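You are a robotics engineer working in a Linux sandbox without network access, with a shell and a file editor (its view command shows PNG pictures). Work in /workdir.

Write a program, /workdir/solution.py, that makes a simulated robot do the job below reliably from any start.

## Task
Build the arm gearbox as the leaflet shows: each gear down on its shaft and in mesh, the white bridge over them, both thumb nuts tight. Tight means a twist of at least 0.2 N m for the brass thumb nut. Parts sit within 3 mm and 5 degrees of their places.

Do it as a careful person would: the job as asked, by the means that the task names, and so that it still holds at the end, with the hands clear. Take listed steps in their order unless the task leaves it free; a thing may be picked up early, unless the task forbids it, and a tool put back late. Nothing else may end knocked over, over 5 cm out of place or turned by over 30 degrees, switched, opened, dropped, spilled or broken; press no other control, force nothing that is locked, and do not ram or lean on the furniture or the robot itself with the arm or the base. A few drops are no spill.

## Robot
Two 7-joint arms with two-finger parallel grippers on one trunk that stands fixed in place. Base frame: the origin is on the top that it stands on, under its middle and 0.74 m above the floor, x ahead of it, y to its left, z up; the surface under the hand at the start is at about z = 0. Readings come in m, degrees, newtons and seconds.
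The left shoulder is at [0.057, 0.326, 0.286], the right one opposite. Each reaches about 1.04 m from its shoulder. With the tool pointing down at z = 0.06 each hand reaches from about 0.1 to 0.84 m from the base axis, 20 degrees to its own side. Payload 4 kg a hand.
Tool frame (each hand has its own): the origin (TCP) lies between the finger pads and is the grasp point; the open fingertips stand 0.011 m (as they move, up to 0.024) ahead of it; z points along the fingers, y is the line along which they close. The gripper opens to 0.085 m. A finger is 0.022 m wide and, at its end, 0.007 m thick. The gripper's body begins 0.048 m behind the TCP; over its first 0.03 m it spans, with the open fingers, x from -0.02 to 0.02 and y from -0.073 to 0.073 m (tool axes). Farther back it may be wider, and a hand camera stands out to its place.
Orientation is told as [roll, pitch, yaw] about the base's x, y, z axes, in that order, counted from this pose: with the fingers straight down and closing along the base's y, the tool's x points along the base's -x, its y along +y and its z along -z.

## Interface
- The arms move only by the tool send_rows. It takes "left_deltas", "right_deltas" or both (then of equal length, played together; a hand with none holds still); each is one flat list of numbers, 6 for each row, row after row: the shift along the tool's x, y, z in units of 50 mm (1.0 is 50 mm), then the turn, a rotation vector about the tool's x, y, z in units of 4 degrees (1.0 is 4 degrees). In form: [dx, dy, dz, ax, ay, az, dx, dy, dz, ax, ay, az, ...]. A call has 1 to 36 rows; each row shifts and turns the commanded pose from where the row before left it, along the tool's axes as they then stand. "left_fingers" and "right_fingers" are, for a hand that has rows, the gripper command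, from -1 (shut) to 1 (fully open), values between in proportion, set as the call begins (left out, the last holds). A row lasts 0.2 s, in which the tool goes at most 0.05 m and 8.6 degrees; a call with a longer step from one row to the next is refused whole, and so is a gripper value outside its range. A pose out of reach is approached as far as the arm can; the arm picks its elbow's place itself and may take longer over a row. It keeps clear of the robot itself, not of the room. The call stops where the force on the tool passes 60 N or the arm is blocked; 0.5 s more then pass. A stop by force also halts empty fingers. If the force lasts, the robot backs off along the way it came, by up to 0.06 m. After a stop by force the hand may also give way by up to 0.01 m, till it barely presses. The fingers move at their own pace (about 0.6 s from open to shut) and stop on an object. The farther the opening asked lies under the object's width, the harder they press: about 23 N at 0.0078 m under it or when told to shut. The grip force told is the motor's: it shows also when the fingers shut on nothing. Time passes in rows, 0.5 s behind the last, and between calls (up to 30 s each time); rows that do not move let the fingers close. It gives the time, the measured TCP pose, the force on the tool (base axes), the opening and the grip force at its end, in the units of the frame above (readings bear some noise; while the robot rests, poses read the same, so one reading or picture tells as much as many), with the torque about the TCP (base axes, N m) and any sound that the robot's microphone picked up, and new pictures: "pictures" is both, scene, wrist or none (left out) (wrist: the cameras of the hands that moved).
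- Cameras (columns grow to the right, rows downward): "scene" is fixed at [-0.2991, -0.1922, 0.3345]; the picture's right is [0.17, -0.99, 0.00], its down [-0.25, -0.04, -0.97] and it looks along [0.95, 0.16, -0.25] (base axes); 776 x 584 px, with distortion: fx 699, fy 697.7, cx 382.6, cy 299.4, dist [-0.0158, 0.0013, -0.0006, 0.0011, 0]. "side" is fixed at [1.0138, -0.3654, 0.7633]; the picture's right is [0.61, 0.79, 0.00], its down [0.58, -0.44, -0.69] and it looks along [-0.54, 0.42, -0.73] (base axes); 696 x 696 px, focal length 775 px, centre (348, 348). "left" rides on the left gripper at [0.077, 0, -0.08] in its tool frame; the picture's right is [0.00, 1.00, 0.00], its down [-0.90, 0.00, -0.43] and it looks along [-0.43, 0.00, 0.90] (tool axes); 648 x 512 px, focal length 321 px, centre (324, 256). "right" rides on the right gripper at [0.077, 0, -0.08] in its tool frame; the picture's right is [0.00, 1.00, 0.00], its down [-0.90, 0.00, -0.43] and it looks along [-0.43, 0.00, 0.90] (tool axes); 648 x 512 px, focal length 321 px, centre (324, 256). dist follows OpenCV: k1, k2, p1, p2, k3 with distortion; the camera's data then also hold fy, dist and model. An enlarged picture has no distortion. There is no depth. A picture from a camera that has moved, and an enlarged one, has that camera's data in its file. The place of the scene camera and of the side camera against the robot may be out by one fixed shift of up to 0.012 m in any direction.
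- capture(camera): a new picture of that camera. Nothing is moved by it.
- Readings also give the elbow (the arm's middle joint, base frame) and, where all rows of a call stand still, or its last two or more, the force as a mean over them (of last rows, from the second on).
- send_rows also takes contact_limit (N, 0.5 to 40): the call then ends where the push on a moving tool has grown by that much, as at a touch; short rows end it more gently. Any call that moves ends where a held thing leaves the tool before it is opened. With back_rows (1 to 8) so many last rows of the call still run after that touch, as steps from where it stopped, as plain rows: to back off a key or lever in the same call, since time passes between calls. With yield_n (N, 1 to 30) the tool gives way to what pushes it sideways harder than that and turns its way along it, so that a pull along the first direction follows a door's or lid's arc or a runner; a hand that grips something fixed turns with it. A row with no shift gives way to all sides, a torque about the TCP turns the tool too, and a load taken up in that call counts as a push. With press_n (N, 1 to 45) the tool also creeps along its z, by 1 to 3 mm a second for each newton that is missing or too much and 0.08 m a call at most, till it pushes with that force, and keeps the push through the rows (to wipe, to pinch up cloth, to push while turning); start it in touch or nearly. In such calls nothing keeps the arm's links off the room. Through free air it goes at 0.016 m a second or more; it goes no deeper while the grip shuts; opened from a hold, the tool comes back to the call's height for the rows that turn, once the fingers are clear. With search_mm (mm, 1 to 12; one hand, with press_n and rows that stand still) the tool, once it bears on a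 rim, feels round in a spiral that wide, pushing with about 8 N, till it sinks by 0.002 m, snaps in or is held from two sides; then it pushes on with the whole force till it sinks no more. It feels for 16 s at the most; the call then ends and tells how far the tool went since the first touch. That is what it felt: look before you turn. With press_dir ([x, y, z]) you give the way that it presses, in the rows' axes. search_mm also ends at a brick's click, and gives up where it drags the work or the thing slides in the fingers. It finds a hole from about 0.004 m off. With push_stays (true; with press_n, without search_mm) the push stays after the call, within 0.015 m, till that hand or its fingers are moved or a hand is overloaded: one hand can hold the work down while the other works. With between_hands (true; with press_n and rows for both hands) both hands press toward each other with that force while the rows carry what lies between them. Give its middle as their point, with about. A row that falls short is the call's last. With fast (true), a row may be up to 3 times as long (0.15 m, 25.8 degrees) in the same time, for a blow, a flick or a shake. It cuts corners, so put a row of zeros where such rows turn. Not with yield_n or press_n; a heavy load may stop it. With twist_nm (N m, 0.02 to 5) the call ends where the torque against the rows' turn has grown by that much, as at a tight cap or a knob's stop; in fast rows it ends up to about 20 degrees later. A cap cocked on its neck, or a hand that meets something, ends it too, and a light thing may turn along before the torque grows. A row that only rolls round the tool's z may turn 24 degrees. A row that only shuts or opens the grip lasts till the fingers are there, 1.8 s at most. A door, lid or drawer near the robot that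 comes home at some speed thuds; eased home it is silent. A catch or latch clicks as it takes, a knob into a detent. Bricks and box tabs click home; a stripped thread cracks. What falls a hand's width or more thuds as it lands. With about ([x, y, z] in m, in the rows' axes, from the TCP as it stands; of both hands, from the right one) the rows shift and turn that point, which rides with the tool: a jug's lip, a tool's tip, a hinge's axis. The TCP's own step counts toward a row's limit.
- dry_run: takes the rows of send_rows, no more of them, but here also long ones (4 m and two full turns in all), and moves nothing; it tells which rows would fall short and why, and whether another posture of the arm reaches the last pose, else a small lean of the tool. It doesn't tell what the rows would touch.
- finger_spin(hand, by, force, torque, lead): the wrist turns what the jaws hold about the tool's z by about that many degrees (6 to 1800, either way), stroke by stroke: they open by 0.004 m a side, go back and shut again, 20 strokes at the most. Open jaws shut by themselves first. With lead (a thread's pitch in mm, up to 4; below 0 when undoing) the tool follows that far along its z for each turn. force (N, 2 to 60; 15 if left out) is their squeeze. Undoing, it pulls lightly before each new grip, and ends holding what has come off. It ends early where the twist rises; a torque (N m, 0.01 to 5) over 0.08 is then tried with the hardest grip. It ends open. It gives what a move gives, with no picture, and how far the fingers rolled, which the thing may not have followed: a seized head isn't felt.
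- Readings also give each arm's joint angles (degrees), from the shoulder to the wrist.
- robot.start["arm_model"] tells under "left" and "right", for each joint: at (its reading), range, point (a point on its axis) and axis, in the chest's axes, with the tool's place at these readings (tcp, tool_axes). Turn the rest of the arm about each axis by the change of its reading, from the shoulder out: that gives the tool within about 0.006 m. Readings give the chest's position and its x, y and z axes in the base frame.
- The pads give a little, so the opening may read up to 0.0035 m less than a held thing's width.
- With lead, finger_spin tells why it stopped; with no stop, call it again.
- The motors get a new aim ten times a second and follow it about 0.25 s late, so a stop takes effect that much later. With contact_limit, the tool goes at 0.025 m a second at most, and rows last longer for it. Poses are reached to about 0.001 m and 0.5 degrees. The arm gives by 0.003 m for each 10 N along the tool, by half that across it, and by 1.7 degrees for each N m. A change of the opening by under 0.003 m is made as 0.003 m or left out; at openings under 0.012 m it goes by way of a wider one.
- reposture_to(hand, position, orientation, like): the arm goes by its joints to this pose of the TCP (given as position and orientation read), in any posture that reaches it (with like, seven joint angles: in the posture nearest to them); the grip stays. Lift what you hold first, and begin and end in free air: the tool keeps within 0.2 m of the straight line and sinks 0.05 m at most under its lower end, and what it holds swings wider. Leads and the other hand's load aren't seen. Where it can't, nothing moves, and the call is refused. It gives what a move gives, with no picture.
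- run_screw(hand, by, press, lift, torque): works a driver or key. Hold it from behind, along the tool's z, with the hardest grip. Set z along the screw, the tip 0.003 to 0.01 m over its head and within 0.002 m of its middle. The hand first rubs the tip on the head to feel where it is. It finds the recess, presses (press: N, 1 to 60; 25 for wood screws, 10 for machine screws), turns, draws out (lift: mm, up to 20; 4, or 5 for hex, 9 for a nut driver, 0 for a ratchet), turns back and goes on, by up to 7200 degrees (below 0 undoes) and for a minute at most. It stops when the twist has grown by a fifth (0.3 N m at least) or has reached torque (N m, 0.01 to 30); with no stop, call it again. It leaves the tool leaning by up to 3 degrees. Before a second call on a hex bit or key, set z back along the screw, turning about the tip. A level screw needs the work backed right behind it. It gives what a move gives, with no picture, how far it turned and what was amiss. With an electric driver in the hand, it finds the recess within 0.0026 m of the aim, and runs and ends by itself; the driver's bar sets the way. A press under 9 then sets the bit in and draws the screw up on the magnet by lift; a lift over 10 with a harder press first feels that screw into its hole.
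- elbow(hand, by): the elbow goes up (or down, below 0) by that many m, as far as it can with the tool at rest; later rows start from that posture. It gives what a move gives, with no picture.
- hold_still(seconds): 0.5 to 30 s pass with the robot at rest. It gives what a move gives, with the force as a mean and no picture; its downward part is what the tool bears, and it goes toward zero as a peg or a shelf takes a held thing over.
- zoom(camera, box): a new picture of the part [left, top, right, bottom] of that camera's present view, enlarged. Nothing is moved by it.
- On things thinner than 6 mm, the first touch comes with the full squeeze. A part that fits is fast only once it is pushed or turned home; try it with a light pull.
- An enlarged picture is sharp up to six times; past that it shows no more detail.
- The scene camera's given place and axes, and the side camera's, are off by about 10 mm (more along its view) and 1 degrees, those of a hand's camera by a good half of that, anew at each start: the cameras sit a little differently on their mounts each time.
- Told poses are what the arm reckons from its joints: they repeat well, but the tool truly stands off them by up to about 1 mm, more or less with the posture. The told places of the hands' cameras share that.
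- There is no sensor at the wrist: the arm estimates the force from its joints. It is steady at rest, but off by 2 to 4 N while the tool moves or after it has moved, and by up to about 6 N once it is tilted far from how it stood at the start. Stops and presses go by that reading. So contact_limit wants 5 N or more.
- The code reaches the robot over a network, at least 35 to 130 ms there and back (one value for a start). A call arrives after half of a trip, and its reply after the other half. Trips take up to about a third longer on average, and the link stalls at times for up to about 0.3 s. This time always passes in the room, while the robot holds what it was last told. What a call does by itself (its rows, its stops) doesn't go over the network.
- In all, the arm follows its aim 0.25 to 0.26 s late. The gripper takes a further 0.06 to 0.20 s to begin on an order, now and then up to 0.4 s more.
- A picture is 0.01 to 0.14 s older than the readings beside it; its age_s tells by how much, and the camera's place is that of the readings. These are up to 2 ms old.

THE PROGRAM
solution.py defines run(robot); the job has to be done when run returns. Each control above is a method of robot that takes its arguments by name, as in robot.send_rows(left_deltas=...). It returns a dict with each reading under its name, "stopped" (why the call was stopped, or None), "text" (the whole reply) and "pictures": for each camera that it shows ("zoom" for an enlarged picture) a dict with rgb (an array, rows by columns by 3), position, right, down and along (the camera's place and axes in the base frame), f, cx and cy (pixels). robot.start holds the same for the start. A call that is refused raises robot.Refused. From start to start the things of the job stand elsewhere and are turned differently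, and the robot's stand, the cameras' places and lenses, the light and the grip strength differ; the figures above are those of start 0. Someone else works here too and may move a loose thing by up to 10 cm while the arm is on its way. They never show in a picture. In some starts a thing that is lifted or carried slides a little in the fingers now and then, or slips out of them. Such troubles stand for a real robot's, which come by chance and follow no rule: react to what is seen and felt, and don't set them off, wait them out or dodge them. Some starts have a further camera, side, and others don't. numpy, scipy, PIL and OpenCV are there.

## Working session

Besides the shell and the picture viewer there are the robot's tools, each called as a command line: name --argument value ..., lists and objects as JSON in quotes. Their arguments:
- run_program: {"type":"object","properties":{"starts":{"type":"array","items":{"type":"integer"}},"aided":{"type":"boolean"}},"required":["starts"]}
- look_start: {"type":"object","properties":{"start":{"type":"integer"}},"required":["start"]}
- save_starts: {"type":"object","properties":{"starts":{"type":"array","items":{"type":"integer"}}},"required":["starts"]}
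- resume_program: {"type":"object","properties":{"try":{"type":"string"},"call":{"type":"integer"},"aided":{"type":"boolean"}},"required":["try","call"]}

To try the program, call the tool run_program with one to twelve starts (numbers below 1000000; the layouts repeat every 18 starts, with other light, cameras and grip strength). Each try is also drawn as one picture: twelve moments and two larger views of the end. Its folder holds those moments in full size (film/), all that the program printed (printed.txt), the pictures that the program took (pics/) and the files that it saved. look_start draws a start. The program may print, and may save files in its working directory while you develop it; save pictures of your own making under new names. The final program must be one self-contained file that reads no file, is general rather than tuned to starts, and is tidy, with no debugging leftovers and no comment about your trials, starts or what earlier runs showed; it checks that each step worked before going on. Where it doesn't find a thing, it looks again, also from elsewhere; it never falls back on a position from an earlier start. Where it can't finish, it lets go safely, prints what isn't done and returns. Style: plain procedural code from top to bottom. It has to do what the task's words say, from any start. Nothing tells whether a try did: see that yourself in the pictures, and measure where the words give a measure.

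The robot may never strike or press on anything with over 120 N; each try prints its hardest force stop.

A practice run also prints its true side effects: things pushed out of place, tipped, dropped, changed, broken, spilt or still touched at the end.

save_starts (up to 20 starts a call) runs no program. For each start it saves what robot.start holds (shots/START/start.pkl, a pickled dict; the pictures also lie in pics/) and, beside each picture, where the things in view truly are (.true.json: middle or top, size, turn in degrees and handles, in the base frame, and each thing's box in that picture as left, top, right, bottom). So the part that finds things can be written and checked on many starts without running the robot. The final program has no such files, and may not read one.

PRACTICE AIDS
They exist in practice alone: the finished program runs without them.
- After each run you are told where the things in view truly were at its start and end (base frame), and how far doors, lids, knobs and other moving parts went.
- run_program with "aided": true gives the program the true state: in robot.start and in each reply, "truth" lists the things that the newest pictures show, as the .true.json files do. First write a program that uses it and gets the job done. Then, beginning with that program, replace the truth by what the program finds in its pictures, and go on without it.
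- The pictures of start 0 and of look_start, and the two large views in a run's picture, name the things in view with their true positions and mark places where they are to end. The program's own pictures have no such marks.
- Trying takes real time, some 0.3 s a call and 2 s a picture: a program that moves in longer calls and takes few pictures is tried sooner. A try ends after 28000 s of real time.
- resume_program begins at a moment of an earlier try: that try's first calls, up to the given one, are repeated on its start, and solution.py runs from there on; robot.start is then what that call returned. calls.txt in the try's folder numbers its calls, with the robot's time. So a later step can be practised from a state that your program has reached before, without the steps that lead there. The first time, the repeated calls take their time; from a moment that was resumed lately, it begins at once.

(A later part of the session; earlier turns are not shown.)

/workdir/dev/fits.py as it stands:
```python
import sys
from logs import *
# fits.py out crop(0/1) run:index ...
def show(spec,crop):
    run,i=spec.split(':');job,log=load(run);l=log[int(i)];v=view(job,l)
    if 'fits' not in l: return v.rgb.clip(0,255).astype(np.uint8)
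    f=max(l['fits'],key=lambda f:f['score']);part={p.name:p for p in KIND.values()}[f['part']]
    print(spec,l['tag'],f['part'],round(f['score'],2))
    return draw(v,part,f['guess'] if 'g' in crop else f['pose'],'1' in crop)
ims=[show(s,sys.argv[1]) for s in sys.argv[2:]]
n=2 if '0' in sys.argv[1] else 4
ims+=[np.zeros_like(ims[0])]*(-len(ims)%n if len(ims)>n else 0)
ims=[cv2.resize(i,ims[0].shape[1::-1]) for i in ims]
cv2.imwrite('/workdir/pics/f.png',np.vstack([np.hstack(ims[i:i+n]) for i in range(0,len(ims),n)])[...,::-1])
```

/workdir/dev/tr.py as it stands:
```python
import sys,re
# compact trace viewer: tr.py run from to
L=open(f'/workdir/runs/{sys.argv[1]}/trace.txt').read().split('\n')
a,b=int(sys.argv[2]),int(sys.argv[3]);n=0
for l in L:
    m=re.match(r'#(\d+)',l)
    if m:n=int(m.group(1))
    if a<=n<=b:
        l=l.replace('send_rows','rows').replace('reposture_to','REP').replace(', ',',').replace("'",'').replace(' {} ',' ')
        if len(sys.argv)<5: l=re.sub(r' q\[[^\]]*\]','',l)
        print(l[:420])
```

run_program --starts '[2,5,12,1]' --aided true

```text
start 2: the program ran to its end; ended at 1020 s after 719 calls; force stops 0; side effects: none; picture: runs/017_start2/film.png
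truly, at the start (base frame, m): motor pinion middle [0.269, -0.257, 0.019], turned 124.0 degrees; blue double gear middle [0.259, 0.215, 0.019], turned 85.0 degrees; yellow double gear middle [0.415, -0.048, 0.019], turned -178.0 degrees; output gear middle [0.385, 0.239, 0.019], turned 135.0 degrees; shaft bridge middle [0.42, -0.305, 0.025], turned -90.0 degrees; brass thumb nut middle [0.472, -0.015, 0.017], turned -179.0 degrees; brass thumb nut middle [0.478, 0.167, 0.017], turned -92.0 degrees; gearbox leaflet middle [0.65, -0.068, 0.133], turned -92.0 degrees; gearbox frame middle [0.32, -0.08, 0.065], turned -90.0 degrees; gearbox board middle [0.35, -0.08, 0.01], turned -90.0 degrees
truly, at the end (base frame, m): motor pinion middle [0.322, -0.025, 0.074], turned -178.0 degrees; blue double gear middle [0.324, -0.06, 0.074], turned -2.0 degrees; yellow double gear middle [0.326, -0.094, 0.084], turned 163.0 degrees; output gear middle [0.328, -0.129, 0.093], turned 64.0 degrees; shaft bridge middle [0.325, -0.077, 0.108], turned -87.0 degrees; brass thumb nut middle [0.33, 0.042, 0.02], turned -146.0 degrees; brass thumb nut middle [0.32, 0.015, 0.125], turned 149.0 degrees; gearbox frame middle [0.325, -0.077, 0.065], turned -87.0 degrees; gearbox board middle [0.35, -0.08, 0.01], turned -90.0 degrees; gearbox leaflet middle [0.65, -0.068, 0.133], turned -92.0 degrees
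TROUBLE the right hand did not get there (stopped (right hand): the held thing left the tool; the commanded pose is now the measured one)
TROUBLE the pinion did not go on
TROUBLE the pinion did not go on
TROUBLE the right hand did not get there (stopped in row 4 (right hand): the held thing left the tool; the commanded pose is now the measured one)
TROUBLE no hand can take the thumb nut where it lies
TROUBLE no hand can take the thumb nut where it lies
TROUBLE no hand can take the thumb nut where it lies
TROUBLE no hand can take the thumb nut where it lies
TROUBLE no hand can take the thumb nut where it lies
TROUBLE no hand can take the thumb nut where it lies
TROUBLE no hand can take the thumb nut where it lies
TROUBLE no hand can take the thumb nut where it lies
TROUBLE no hand can take the thumb nut where it lies
TROUBLE no hand can take the thumb nut where it lies
TROUBLE no hand can take the thumb nut where it lies
CRASH Trouble('the thumb nut could not be fitted') ['work', 'build']

start 5: the program ran to its end; ended at 1035 s after 746 calls; force stops 0; side effects: gb nut1 is still touched; picture: runs/017_start5/film.png
truly, at the start (base frame, m): motor pinion middle [0.692, -0.167, 0.009], turned 80.0 degrees; blue double gear middle [0.389, -0.145, 0.019], turned 147.0 degrees; yellow double gear middle [0.685, 0.017, 0.019], turned 98.0 degrees; output gear middle [0.203, 0.083, 0.019], turned 97.0 degrees; shaft bridge middle [0.755, 0.07, 0.025], turned 0.0 degrees; brass thumb nut middle [0.518, 0.047, 0.017], turned 91.0 degrees; brass thumb nut middle [0.269, 0.141, 0.017], turned 79.0 degrees; gearbox leaflet middle [0.531, 0.305, 0.133], turned -3.0 degrees; gearbox frame middle [0.53, -0.03, 0.065], turned 0.0 degrees; gearbox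 board middle [0.53, 0.0, 0.01], turned 0.0 degrees
truly, at the end (base frame, m): motor pinion middle [0.478, -0.031, 0.074], turned 129.0 degrees; blue double gear middle [0.513, -0.031, 0.074], turned 67.0 degrees; yellow double gear middle [0.547, -0.031, 0.084], turned 136.0 degrees; output gear middle [0.581, -0.031, 0.093], turned 19.0 degrees; shaft bridge middle [0.53, -0.031, 0.108], turned 0.0 degrees; brass thumb nut middle [0.438, -0.031, 0.122], turned 151.0 degrees; brass thumb nut middle [0.438, -0.031, 0.152], turned -69.0 degrees; gearbox frame middle [0.53, -0.031, 0.065], turned 0.0 degrees; gearbox board middle [0.53, 0.0, 0.01], turned 0.0 degrees; gearbox leaflet middle [0.531, 0.305, 0.133], turned -3.0 degrees
TROUBLE the right hand did not get there (the hand fell short)
TROUBLE the thumb nut has slid in the fingers
TROUBLE the thumb nut has slid in the fingers
TROUBLE the thumb nut has slid in the fingers
TROUBLE the thumb nut has slid in the fingers
TROUBLE the thumb nut has slid in the fingers
TROUBLE the thumb nut has slid in the fingers
TROUBLE the thumb nut has slid in the fingers
TROUBLE the thumb nut has slid in the fingers
TROUBLE the thumb nut has slid in the fingers
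TROUBLE the thumb nut has slid in the fingers
TROUBLE the thumb nut has slid in the fingers
TROUBLE the thumb nut has slid in the fingers
CRASH Trouble('the thumb nut could not be fitted') ['work', 'build']

start 12: the program ran to its end; ended at 788 s after 573 calls; force stops 0; side effects: gb orange is still touched; picture: runs/017_start12/film.png
truly, at the start (base frame, m): motor pinion middle [0.173, -0.133, 0.01], turned -63.0 degrees; blue double gear middle [0.205, 0.056, 0.019], turned -115.0 degrees; yellow double gear middle [0.438, 0.0, 0.019], turned -4.0 degrees; output gear middle [0.34, 0.248, 0.019], turned 139.0 degrees; shaft bridge middle [0.42, -0.205, 0.025], turned -90.0 degrees; brass thumb nut middle [0.431, 0.12, 0.017], turned 46.0 degrees; brass thumb nut middle [0.481, 0.274, 0.017], turned 33.0 degrees; gearbox frame middle [0.32, 0.02, 0.065], turned -90.0 degrees; gearbox leaflet middle [0.652, 0.069, 0.133], turned -86.0 degrees; gearbox board middle [0.35, 0.02, 0.01], turned -90.0 degrees
truly, at the end (base frame, m): motor pinion middle [0.32, 0.072, 0.155], turned -24.0 degrees; blue double gear middle [0.205, 0.056, 0.019], turned -115.0 degrees; yellow double gear middle [0.438, 0.0, 0.019], turned -4.0 degrees; output gear middle [0.34, 0.248, 0.019], turned 139.0 degrees; shaft bridge middle [0.42, -0.205, 0.025], turned -90.0 degrees; brass thumb nut middle [0.431, 0.12, 0.017], turned 46.0 degrees; brass thumb nut middle [0.481, 0.274, 0.017], turned 33.0 degrees; gearbox frame middle [0.32, 0.02, 0.065], turned -90.0 degrees; gearbox board middle [0.35, 0.02, 0.01], turned -90.0 degrees; gearbox leaflet middle [0.652, 0.069, 0.133], turned -86.0 degrees
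TROUBLE the pinion does not stand up
TROUBLE the pinion does not stand up
TROUBLE the pinion has moved
TROUBLE the pinion did not go on
TROUBLE the pinion did not go on
TROUBLE the pinion did not go on
TROUBLE the pinion did not go on
TROUBLE the pinion did not go on
TROUBLE the pinion did not go on
TROUBLE the pinion did not go on
TROUBLE the pinion did not go on
TROUBLE the pinion did not go on
TROUBLE the pinion did not go on
TROUBLE the pinion did not go on
CRASH Trouble('the pinion could not be fitted') ['work', 'build']

start 1: the program ran to its end; ended at 388 s after 284 calls; force stops 0; side effects: gb orange is still touched; picture: runs/017_start1/film.png
truly, at the start (base frame, m): motor pinion middle [0.231, -0.25, 0.019], turned 15.0 degrees; blue double gear middle [0.232, 0.415, 0.019], turned 30.0 degrees; yellow double gear middle [0.299, -0.086, 0.019], turned -84.0 degrees; output gear middle [0.344, 0.402, 0.019], turned 41.0 degrees; shaft bridge middle [0.37, -0.155, 0.025], turned -90.0 degrees; brass thumb nut middle [0.422, 0.085, 0.017], turned -142.0 degrees; brass thumb nut middle [0.457, 0.337, 0.012], turned -58.0 degrees; gearbox leaflet middle [0.606, 0.057, 0.133], turned -90.0 degrees; gearbox frame middle [0.27, 0.07, 0.065], turned -90.0 degrees; gearbox board middle [0.3, 0.07, 0.01], turned -90.0 degrees
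truly, at the end (base frame, m): motor pinion middle [0.27, 0.122, 0.153], turned 68.0 degrees; blue double gear middle [0.232, 0.415, 0.019], turned 30.0 degrees; yellow double gear middle [0.299, -0.086, 0.019], turned -84.0 degrees; output gear middle [0.344, 0.402, 0.019], turned 41.0 degrees; shaft bridge middle [0.37, -0.155, 0.025], turned -90.0 degrees; brass thumb nut middle [0.422, 0.085, 0.017], turned -142.0 degrees; brass thumb nut middle [0.457, 0.337, 0.012], turned -58.0 degrees; gearbox frame middle [0.27, 0.07, 0.065], turned -90.0 degrees; gearbox board middle [0.3, 0.07, 0.01], turned -90.0 degrees; gearbox leaflet middle [0.606, 0.057, 0.133], turned -90.0 degrees
TROUBLE the pinion did not go on
TROUBLE the pinion did not go on
TROUBLE the pinion did not go on
TROUBLE the pinion did not go on
TROUBLE the pinion did not go on
TROUBLE the pinion did not go on
TROUBLE the pinion did not go on
TROUBLE the pinion did not go on
TROUBLE the pinion did not go on
TROUBLE the pinion did not go on
TROUBLE the pinion did not go on
TROUBLE the pinion did not go on
TROUBLE the pinion did not go on
TROUBLE the pinion did not go on
CRASH Trouble('the pinion could not be fitted') ['work', 'build']
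```

```bash
cd /workdir && grep ">>" runs/017_start2/trace.txt | cut -c4-130 | sed 's/  */ /g' | head -95; echo; grep ">>" runs/017_start1/trace.txt | cut -c4-130 | head -12
```

```text
p5 left hand: frame at [ 3.195e-01 -8.020e-02 -1.000e-04], 73% of its edges met
p10 right hand: frame at [ 3.201e-01 -7.960e-02 -2.000e-04], 70% of its edges met
p16 pinion at [ 0.2687 -0.2567 0.0092], tilted 0 (0.97)
p17 pinion before the fingers: off by [ 0.7 0.2 -0. ] mm (0.95)
p18 pinion in the fingers: slid [-9.6 -0.4 21.3] mm, turned [ 0. 21.3 -0. ] (0.40)
p18 TROUBLE the right hand did not get there (stopped (right hand): the held thing left the tool; the commanded pose is now the
p20 frame moved [-0.2 0.5 0.2] mm, z 0.0, [ 0.3 -0. -0. ] (0.72)
p21 pinion inspected: [ 3.1 -0.3 -3.8] mm (0.42)
p25 pinion at [ 0.3126 -0.2244 0.0093], tilted 0 (0.97)
p26 pinion before the fingers: off by [ 0.5 0. -0. ] mm (0.95)
p27 pinion in the fingers: slid [-0.2 -1. 1.1] mm, turned [ 3.3 0.1 -0.7] (0.93)
p28 frame moved [-0.4 0.1 -0.8] mm, z -0.7, [0.3 0.2 0.1] (0.75)
p29 pinion in the fingers: slid [ 0.1 0. -0.1] mm, turned [-0. -0.1 0. ] (0.91)
p29 pinion lowered: [ 0. 0.1 -0.3] mm
p30 pinion in the fingers: slid [ 1.9 0.2 -1. ] mm, turned [ 0.2 12.8 0.7] (0.62)
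p30 TROUBLE the pinion did not go on
p31 pinion in the fingers: slid [-1.8 -0.2 1. ] mm, turned [ -0.2 -12.7 -0.7] (0.93)
p32 frame moved [-0.4 -0. -0.1] mm, z -0.8, [0.3 0.3 0. ] (0.74)
p33 pinion in the fingers: slid [-0.1 0. 0.1] mm, turned [-0. -0.1 0. ] (0.93)
p33 pinion lowered: [ 0.1 -0.2 19.9] mm
p33 pinion searched: [0.5 0.1 0.1] mm
p34 pinion in the fingers: slid [0.5 0.2 0.1] mm, turned [0.1 4. 0.2] (0.63)
p34 TROUBLE the pinion did not go on
p35 pinion in the fingers: slid [-0.4 -0.1 -0.1] mm, turned [-0.4 -3.6 -0.1] (0.93)
p36 frame moved [0.3 0.2 0.2] mm, z -0.6, [0.3 0.2 0. ] (0.72)
p37 pinion in the fingers: slid [ 0. 0. -0.] mm, turned [-0.1 0. 0. ] (0.93)
p37 pinion lowered: [ 0.3 -0.3 -0.3] mm
p38 pinion in the fingers: slid [ 0.1 0.1 -0.1] mm, turned [ 0. -0.4 -0. ] (0.61)
p39 frame moved [-0.1 -0.1 -0.2] mm, z -0.8, [ 0.4 0.3 -0. ] (0.69)
p40 pinion inspected: [ 0. -0.1 -0.1] mm (0.81)
p44 blue gear at [0.2583 0.215 0.0096], tilted 0 (0.96)
p45 blue gear before the fingers: off by [ 0.5 -0.2 0. ] mm (0.93)
p46 blue gear in the fingers: slid [-0.5 0.1 -0.2] mm, turned [ 0. -0.6 -0. ] (0.91)
p47 frame moved [ 0.3 -0.6 -0.1] mm, z -0.9, [ 0.4 0.3 -0.3] (0.76)
p48 blue gear in the fingers: slid [-0. 0. 0.1] mm, turned [-0. 0.1 0. ] (0.91)
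p48 blue gear lowered: [ 0.4 -0.3 0.6] mm
p49 blue gear in the fingers: slid [ 0.1 0.1 -0.2] mm, turned [ 0. 0.5 -0. ] (0.70)
p50 frame moved [0.3 0.3 0.6] mm, z -0.3, [ 0.4 0.2 -0. ] (0.65)
p51 blue gear inspected: [-0.3 -0.2 -0.6] mm (0.77)
p55 yellow gear at [ 0.4143 -0.0478 0.0095], tilted 0 (0.95)
p56 yellow gear before the fingers: off by [ 0. -0.3 -0.7] mm (0.93)
p57 yellow gear in the fingers: slid [ 0.4 0.2 -0.6] mm, turned [-0. -0.3 0. ] (0.90)
p58 frame moved [-0.3 -0.2 -0.1] mm, z -0.4, [ 0.3 0.5 -0. ] (0.68)
p59 yellow gear in the fingers: slid [-0. -0. 0.] mm, turned [-0. 0.1 -0. ] (0.90)
p59 yellow gear lowered: [ 0.6 -0.2 8.5] mm
p60 yellow gear in the fingers: slid [-0.3 -0. 0.3] mm, turned [-0. -0.5 0. ] (0.71)
p60 yellow gear turned: [0.4 0. 0.3] mm
p61 frame moved [ 0.3 0. -0. ] mm, z -0.4, [0.3 0.3 0.1] (0.67)
p62 yellow gear inspected: [ 0. -0.1 -0.2] mm (0.77)
p66 green gear at [0.3842 0.2391 0.0095], tilted 0 (0.96)
p67 green gear before the fingers: off by [ 0.8 -0.6 -0. ] mm (0.93)
p68 green gear in the fingers: slid [-0. 0.1 0.2] mm, turned [ 0.2 -0.5 0. ] (0.90)
p69 frame moved [-0. -0.1 0.8] mm, z 0.3, [ 0.1 0.3 -0.1] (0.82)
p70 green gear in the fingers: slid [0. 0. 0.1] mm, turned [0. 0.3 0. ] (0.90)
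p70 green gear lowered: [0.9 0. 7.2] mm
p71 green gear in the fingers: slid [-0.5 -0. -0. ] mm, turned [-0.1 -1.7 -0. ] (0.79)
p71 green gear turned: [ 0.4 -0.1 -0.1] mm
p72 frame moved [ 0.3 -0.1 -0.4] mm, z -0.0, [ 0. 0.1 -0. ] (0.68)
p73 green gear inspected: [ 0. -0. -0.3] mm (0.86)
p77 bridge at [ 0.4204 -0.3043 0.0198], tilted 0 (0.96)
p78 bridge before the fingers: off by [-0.2 -0.3 -0.2] mm (0.97)
p79 bridge in the fingers: slid [0.2 0. 0.3] mm, turned [0. 0.1 0. ] (0.94)
p80 frame moved [-0.2 0.7 -0. ] mm, z -0.1, [0.4 0. 0.1] (0.77)
p81 bridge in the fingers: slid [-0.1 -0. 0.1] mm, turned [ 0. -0. 0.] (0.95)
p81 bridge lowered: [ 0.1 0.1 -0.2] mm
p82 bridge in the fingers: slid [ 0.1 0. -0.1] mm, turned [ 0. 0.1 -0. ] (0.77)
p83 frame moved [-0.9 -3.8 0.6] mm, z 0.6, [-1.7 0.4 0.3] (0.41)
p84 bridge inspected: [ 0.5 -0.2 -0.8] mm (0.79)
p88 thumb nut at [ 0.4717 -0.0148 0.0092], tilted 1 (0.97)
p89 thumb nut before the fingers: off by [0.4 0.4 0. ] mm (0.95)
p89 TROUBLE the right hand did not get there (stopped in row 4 (right hand): the held thing left the tool; the commanded pose i
p91 frame moved [-4. 2. -2.9] mm, z -2.4, [-1.3 -0. -0.1] (0.87)
p92 thumb nut inspected: [ 0. -1.3 2.2] mm (0.17)
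p96 thumb nut at [ 0.4738 -0.0219 0.0093], tilted 1 (0.97)
p97 thumb nut before the fingers: off by [0.7 0.3 0. ] mm (0.95)
p98 thumb nut in the fingers: slid [-0.3 -0. -0.5] mm, turned [-0. -0.3 0. ] (0.86)
p99 frame moved [2.7 0. 6.3] mm, z 3.9, [-0.8 0. -0. ] (0.84)
p100 thumb nut in the fingers: slid [-0. 0. -0.] mm, turned [ 0. -0.1 0. ] (0.94)
p100 thumb nut lowered: [ 0.2 -0.1 3.9] mm
p101 thumb nut in the fingers: slid [ 0. 0. -0.] mm, turned [-0. 0. -0.] (0.94)
p101 thumb nut turned: [-0.4 1.2 4. ] mm
p102 frame moved [ 3.2 1.3 -5.9] mm, z -2.0, [ 0.1 -0. 0. ] (1.09)
p103 thumb nut inspected: [ 0. -0.7 -2.6] mm (0.15)
p107 thumb nut at [0.4772 0.1672 0.0098], tilted 0 (0.97)
p108 thumb nut before the fingers: off by [ 0.6 -0.5 -0. ] mm (0.95)
p109 thumb nut in the fingers: slid [-0.7 0.2 0.3] mm, turned [ 0.1 -0.4 0. ] (0.92)
p110 frame moved [-0.6 -1.7 2. ] mm, z 0.0, [-0.5 0. -0.2] (1.00)
p111 thumb nut in the fingers: slid [-0.1 -0. 0. ] mm, turned [ 0.1 -0.2 0. ] (0.94)
p111 thumb nut lowered: [0.1 0.1 7.5] mm
p111 thumb nut searched: [-2.1 -0.2 6.3] mm
p112 thumb nut in the fingers: slid [ 0. -0. 0.6] mm, turned [ 0. -0.2 -0. ] (0.94)
p112 thumb nut turned: [-2.5 -0.8 5.1] mm
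p113 frame moved [6.4 5.7 0.4] mm, z 0.3, [0. 0. 3.] (0.80)
p114 thumb nut inspected: [-9. 0.3 5.2] mm (0.91)
p122 thumb nut at [0.3285 0.0439 0.0262], tilted 165 (0.96)

p5 left hand: frame at [0.2695 0.0707 0.0006], 67% of its edges met
p10 right hand: frame at [0.27   0.0699 0.0004], 69% of its edges met
p16 pinion at [ 0.2308 -0.2502  0.0101], tilted 0 (0.97)
p17 pinion before the fingers: off by [-0.1 -0.   0. ] mm (0.95)
p18 pinion in the fingers: slid [ 0.4  0.7 -1.6] mm, turned [-2.3  0.1  0.5] (0.83)
p19 frame moved [-1.   1.   0.2] mm, z 0.6, [ 0.4  0.1 -0.1] (0.81)
p20 pinion in the fingers: slid [-0.5 -0.   0.5] mm, turned [-0.  -0.2  0. ] (0.93)
p20 pinion lowered: [-0.1  0.3 19.4] mm
p20 pinion searched: [ 0.6 -0.6 -0.8] mm
p21 pinion in the fingers: slid [-21.1   5.7  23.3] mm, turned [-0.   4.  -0.2] (0.30)
p21 TROUBLE the pinion did not go on
p22 pinion in the fingers: slid [-0.2 -0.  -0.2] mm, turned [ 0.4 -0.9 -0. ] (0.93)
```

```bash
cd /workdir/dev && python3 fits.py 1g 017_start2:17 017_start2:29 017_start2:33 017_start2:39 017_start1:20 017_start1:17 017_start2:48 017_start5:-1; grep ">>" ../runs/017_start5/trace.txt | cut -c4-130 | sed 's/  */ /g' | sed -n '42,75p'
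```

```text
017_start2:17 sits_well pinion 0.4
017_start2:29 sits_well pinion 0.62
017_start2:33 sits_well pinion 0.63
017_start2:39 inspect pinion 0.81
017_start1:20 sits_well pinion 0.3
017_start1:17 sits_well pinion 0.83
017_start2:48 sits_well blue gear 0.7
017_start5:-1 sits_well thumb nut 0.31
p57 bridge before the fingers: off by [0.2 0.2 0. ] mm (0.97)
p58 bridge in the fingers: slid [-0.1 0.1 -0.3] mm, turned [-0. 0.3 0.1] (0.93)
p59 frame moved [ 1. -0.2 -0.3] mm, z -0.2, [-0. -0.2 -0. ] (0.83)
p60 bridge in the fingers: slid [-0. 0. 0.] mm, turned [0. 0.1 0. ] (0.96)
p60 bridge lowered: [0.5 0.2 0.1] mm
p61 bridge in the fingers: slid [-0.1 -0. 0.1] mm, turned [ 0. -0.7 -0. ] (0.82)
p62 frame moved [-0. 0. 1.1] mm, z 0.9, [-0.1 -0.3 0.1] (0.43)
p63 bridge inspected: [ 0.5 -0.2 -0.4] mm (0.84)
p67 thumb nut at [0.5181 0.0463 0.0103], tilted 0 (0.97)
p68 thumb nut before the fingers: off by [0.1 0. 0. ] mm (0.95)
p69 thumb nut in the fingers: slid [ 0.5 -0. -0.2] mm, turned [ 1. 0.1 -0.1] (0.89)
p70 frame moved [ 2.5 -0.3 -0.3] mm, z 0.5, [ 0. -0. -0.1] (1.13)
p71 thumb nut in the fingers: slid [-0.1 -0. 0.1] mm, turned [ 0. -0.2 -0. ] (0.94)
p71 thumb nut lowered: [-0.2 0.2 7.4] mm
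p71 thumb nut searched: [-2.8 -0.7 5.1] mm
p72 thumb nut in the fingers: slid [ 0.6 -0. -0.3] mm, turned [-0. 0.4 0. ] (0.94)
p72 thumb nut turned: [-3.1 -0.2 4.8] mm
p73 frame moved [-3.2 -0.5 -0.5] mm, z -0.0, [-0. -0. 0.] (0.89)
p74 thumb nut inspected: [-0. 0.1 5.4] mm (0.89)
p75 frame moved [-6.3 -0.8 0.1] mm, z 0.0, [ 0. -0. 0.1] (0.80)
p76 thumb nut inspected: [6.5 0.2 2.8] mm (0.84)
p80 thumb nut at [0.2692 0.1406 0.0096], tilted 0 (0.97)
p81 thumb nut before the fingers: off by [0. 0. 0.] mm (0.95)
p82 thumb nut in the fingers: slid [ 0. 0. -0.1] mm, turned [ 0. -0.3 0. ] (0.94)
p83 frame moved [ 6.9 0.1 -0.3] mm, z -0.3, [-0. 0. -0.] (1.05)
p84 thumb nut in the fingers: slid [ 26.5 0.6 -30.2] mm, turned [ -0. -12.6 -0. ] (0.35)
p84 TROUBLE the thumb nut has slid in the fingers
p85 thumb nut in the fingers: slid [ 25.2 2. -29.1] mm, turned [ -0. -14.4 -0. ] (0.37)
p89 thumb nut at [ 0.3197 -0.0247 0.0098], tilted 0 (0.97)
p90 thumb nut before the fingers: off by [0.4 0.2 0. ] mm (0.95)
p91 thumb nut in the fingers: slid [0.1 0. 0.2] mm, turned [-0. -0.2 0. ] (0.93)
p92 frame moved [-0.8 0.3 0. ] mm, z -0.2, [-0.1 0.1 0.1] (1.05)
p93 thumb nut in the fingers: slid [ 25.7 1.1 -29.7] mm, turned [ -0. -13.5 0. ] (0.33)
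p93 TROUBLE the thumb nut has slid in the fingers
```

View /workdir/pics/f.png

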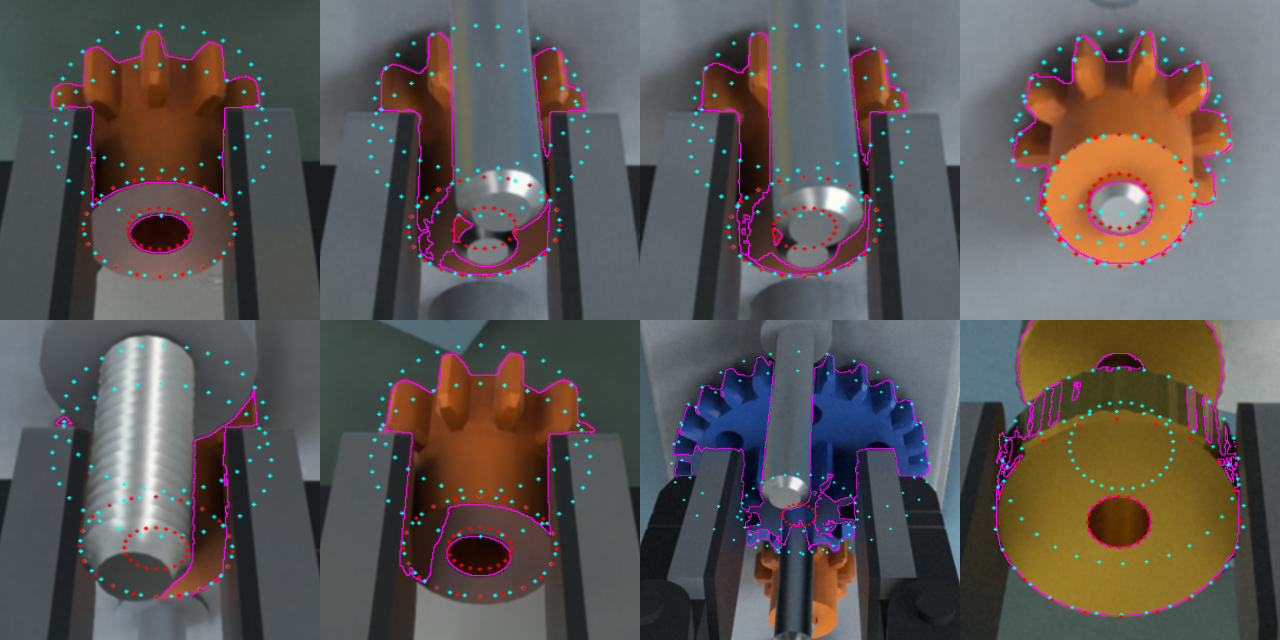

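```bash
cd /workdir; grep ">>" runs/017_start12/trace.txt | cut -c4-130 | sed 's/  */ /g' | sed -n '3,42p'; echo; grep ">>.*pinion" runs/013_start12/trace.txt | cut -c4-130 | sed 's/  */ /g'; python3 dev/tr.py 017_start12 58 84
```

```text
p16 pinion at [ 0.1808 -0.1318 0.013 ], tilted 110 (0.95)
p17 pinion before the fingers: off by [-0.2 0.5 0.6] mm (0.89)
p18 pinion in the fingers: slid [ 0.5 -0. -0.1] mm, turned [-0.1 -0. 0.1] (0.86)
p22 pinion at [0.4715 0.0556 0.0223], tilted 109 (0.95)
p23 pinion before the fingers: off by [-0.3 0.5 0.5] mm (0.93)
p24 pinion in the fingers: slid [-0.1 -0.1 0.6] mm, turned [ 0. -0.5 0. ] (0.91)
p28 pinion at [ 0.336 -0.1608 0.0099], tilted 0 (0.97)
p29 pinion before the fingers: off by [0.2 0.1 0. ] mm (0.95)
p30 pinion in the fingers: slid [ 4.3 0.5 -11.5] mm, turned [ 0. -21. -0.] (0.46)
p34 pinion at [ 0.3239 -0.1606 0.0104], tilted 0 (0.96)
p35 pinion before the fingers: off by [ 0.1 0.2 -0. ] mm (0.95)
p36 pinion in the fingers: slid [ 4.3 0.4 -12.4] mm, turned [ 0.1 -21.2 -0. ] (0.46)
p40 pinion at [ 0.3239 -0.1608 0.0099], tilted 0 (0.97)
p41 pinion before the fingers: off by [-0.1 0.4 0. ] mm (0.94)
p42 pinion in the fingers: slid [ 4.2 0.3 -11.9] mm, turned [ 0. -21.1 -0. ] (0.46)
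p42 TROUBLE the pinion does not stand up
p44 frame moved [-0.6 0.6 -0. ] mm, z 0.2, [ 0.4 -0.2 -0. ] (0.71)
p45 pinion inspected: [ 6.9 -0.8 -12.3] mm (0.34)
p49 pinion at [ 0.324 -0.1604 0.01 ], tilted 0 (0.96)
p50 pinion before the fingers: off by [-0.1 0.4 -0. ] mm (0.94)
p51 pinion in the fingers: slid [-7.2 -1. 11.1] mm, turned [-0. -9.8 0. ] (0.33)
p55 pinion at [ 0.3241 -0.161 0.01 ], tilted 0 (0.97)
p56 pinion before the fingers: off by [0.2 0.6 0. ] mm (0.95)
p57 pinion in the fingers: slid [ 1.9 -0.1 -9.7] mm, turned [ -0. -20.1 0. ] (0.35)
p61 pinion at [ 0.3238 -0.1614 0.01 ], tilted 0 (0.97)
p62 pinion before the fingers: off by [-0. 0.2 0. ] mm (0.95)
p63 pinion in the fingers: slid [ 3.4 0.1 -11.8] mm, turned [ -0. -21. 0.] (0.41)
p67 pinion at [ 0.324 -0.1615 0.0099], tilted 0 (0.96)
p68 pinion before the fingers: off by [0.2 0.2 0. ] mm (0.95)
p69 pinion in the fingers: slid [-7. -0.1 11.3] mm, turned [ 0. -9.2 -0. ] (0.32)
p73 pinion at [ 0.3237 -0.1611 0.0098], tilted 0 (0.97)
p74 pinion before the fingers: off by [0.1 0.2 0. ] mm (0.95)
p75 pinion in the fingers: slid [ 3.5 0. -10.8] mm, turned [ -0. -20.5 0. ] (0.44)
p75 TROUBLE the pinion does not stand up
p77 frame moved [ 0. -0.3 0.1] mm, z 0.3, [ 0.4 -0.1 -0. ] (0.74)
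p78 pinion inspected: [ 8.3 -0.5 -15.1] mm (0.34)
p82 pinion at [ 0.3247 -0.1606 0.0104], tilted 0 (0.95)
p83 pinion before the fingers: off by [0. 0. 0.] mm (0.00)
p83 TROUBLE the pinion has moved
p85 frame moved [ 0.1 0.4 -0. ] mm, z 0.3, [ 0.4 -0.2 -0.1] (0.71)

p15 pinion at [ 0.1807 -0.1317 0.0126], tilted 109 (0.95)
p16 pinion before the fingers: off by [-0.1 0.5 0.7] mm (0.89)
p19 pinion at [0.4564 0.0554 0.0223], tilted 110 (0.96)
p20 pinion before the fingers: off by [-0.1 0.2 0.1] mm (0.93)
p23 pinion at [ 0.2473 -0.1633 0.023 ], tilted 111 (0.95)
p24 pinion before the fingers: off by [ 0.1 0.1 -0.2] mm (0.88)
p27 pinion at [ 0.4562 -0.0805 0.0093], tilted 0 (0.97)
p28 pinion before the fingers: off by [ 0.3 0.6 -0. ] mm (0.94)
p29 pinion in the fingers: slid [-0.6 -0. -0.3] mm, turned [ 0.1 0.2 -0. ] (0.90)
p29 pinion lowered: [-0.3 -0.1 -0.3] mm
p30 pinion inspected: [-0.2 -0.2 -0.2] mm (0.81)
#60 p14 t=133.3 REP right at [0.11,-0.1125,0.1803] [0.1,-0.2,-121.3] F[-1.3,1.6,1.7] T[-0.12,-0.12,-0.21] gap 0.0853 0.1 
>> p16 pinion at [ 0.1808 -0.1318  0.013 ],tilted 110 (0.95)
#65 p16 t=144.5 REP right at [0.1724,-0.1043,0.1799] [-14.3,-0.4,8.1] F[-0.2,0.7,0.9] T[-0.09,-0.08,-0.15] gap 0.0853 0.0 
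#66 p16 t=145.8 rows right {right_fingers: 0.011764705882352677} at [0.1746,-0.1187,0.0682] [-14.1,-0.1,8.0] F[1.7,1.4,1.3] T[-0.13,0.34,-0.08] gap 0.0432 0.0 
>> p17 pinion before the fingers: off by [-0.2  0.5  0.6] mm (0.89)
#69 p17 t=149.5 rows right {contact_limit: 6.0} at [0.1766,-0.1275,0.0303] [-14.0,-0.2,8.0] F[-0.5,2.3,3.2] T[-0.16,0.07,0.04] gap 0.0432 0.1 
#70 p17 t=150.8 rows right {right_fingers: -1.0} at [0.1763,-0.1276,0.0307] [-14.0,-0.2,8.0] F[-0.2,3.0,2.9] T[-0.28,0.08,-0.01] gap 0.0228 34.6 
#71 p17 t=151.8 rows right at [0.1762,-0.1281,0.0558] [-13.9,-0.2,8.1] F[0.7,1.1,1.1] T[-0.18,0.22,-0.11] gap 0.0228 34.7 
#72 p17 t=153.3 rows right at [0.1727,-0.1038,0.1806] [-13.9,-0.2,8.0] F[0.9,3.6,0.7] T[-0.47,0.11,-0.19] gap 0.0228 34.7 
>> p18 pinion in the fingers: slid [ 0.5 -0.  -0.1] mm,turned [-0.1 -0.   0.1] (0.86)
#75 p18 t=158.7 REP right at [0.3356,-0.0842,0.1802] [2.1,18.7,-45.0] F[-0.3,0.9,0.5] T[-0.01,0.04,-0.04] gap 0.0228 34.8 
#76 p18 t=160.8 REP right at [0.498,-0.0639,0.1801] [-0.3,49.8,-60.2] F[-0.9,5.2,2.4] T[-0.63,-0.01,-0.09] gap 0.0228 34.7 
#77 p18 t=162.3 rows right at [0.4591,0.0029,0.0731] [-0.3,49.8,-60.2] F[-2.1,3.1,3.5] T[-0.51,-0.33,-0.28] gap 0.0228 34.8 
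#78 p18 t=164.9 rows right {contact_limit: 6.0} at [0.4595,0.0021,0.0516] [-0.4,49.8,-60.2] F[-2.4,3.3,5.1] T[-0.63,-0.18,-0.12] gap 0.0228 34.4 ["stopped in row 10 (right hand): the force on the tool changed by as much as was asked; the commanded pose now lies on the rows line,as far along as the tool got"]
#79 p18 t=166.1 rows right {right_fingers: -0.18117647058823538} at [0.4589,0.0028,0.0515] [-0.4,49.8,-60.2] F[-1.6,3.5,4.0] T[-0.61,-0.17,-0.11] gap 0.0343 0.1 
#80 p18 t=167.2 rows right at [0.4744,-0.0241,0.0771] [-0.3,49.7,-60.2] F[0.2,4.9,4.3] T[-0.8,0.02,0.07] gap 0.0343 0.1 
#81 p18 t=169.2 rows right at [0.4746,-0.0241,0.1796] [-0.1,50.0,-60.2] F[-0.3,3.1,2.9] T[-0.39,0.01,-0.09] gap 0.0343 0.0 
#82 p18 t=170.6 rows right {right_fingers: 1.0} at [0.4745,-0.0239,0.1794] [-0.1,50.1,-60.1] F[-0.3,2.9,2.7] T[-0.37,0.03,-0.09] gap 0.0853 0.1 
#83 p18 t=177.5 REP right at [0.4847,-0.0541,0.1801] [-0.1,0.0,-138.8] F[1.0,2.5,1.9] T[-0.32,0.32,-0.25] gap 0.0853 0.0 
```

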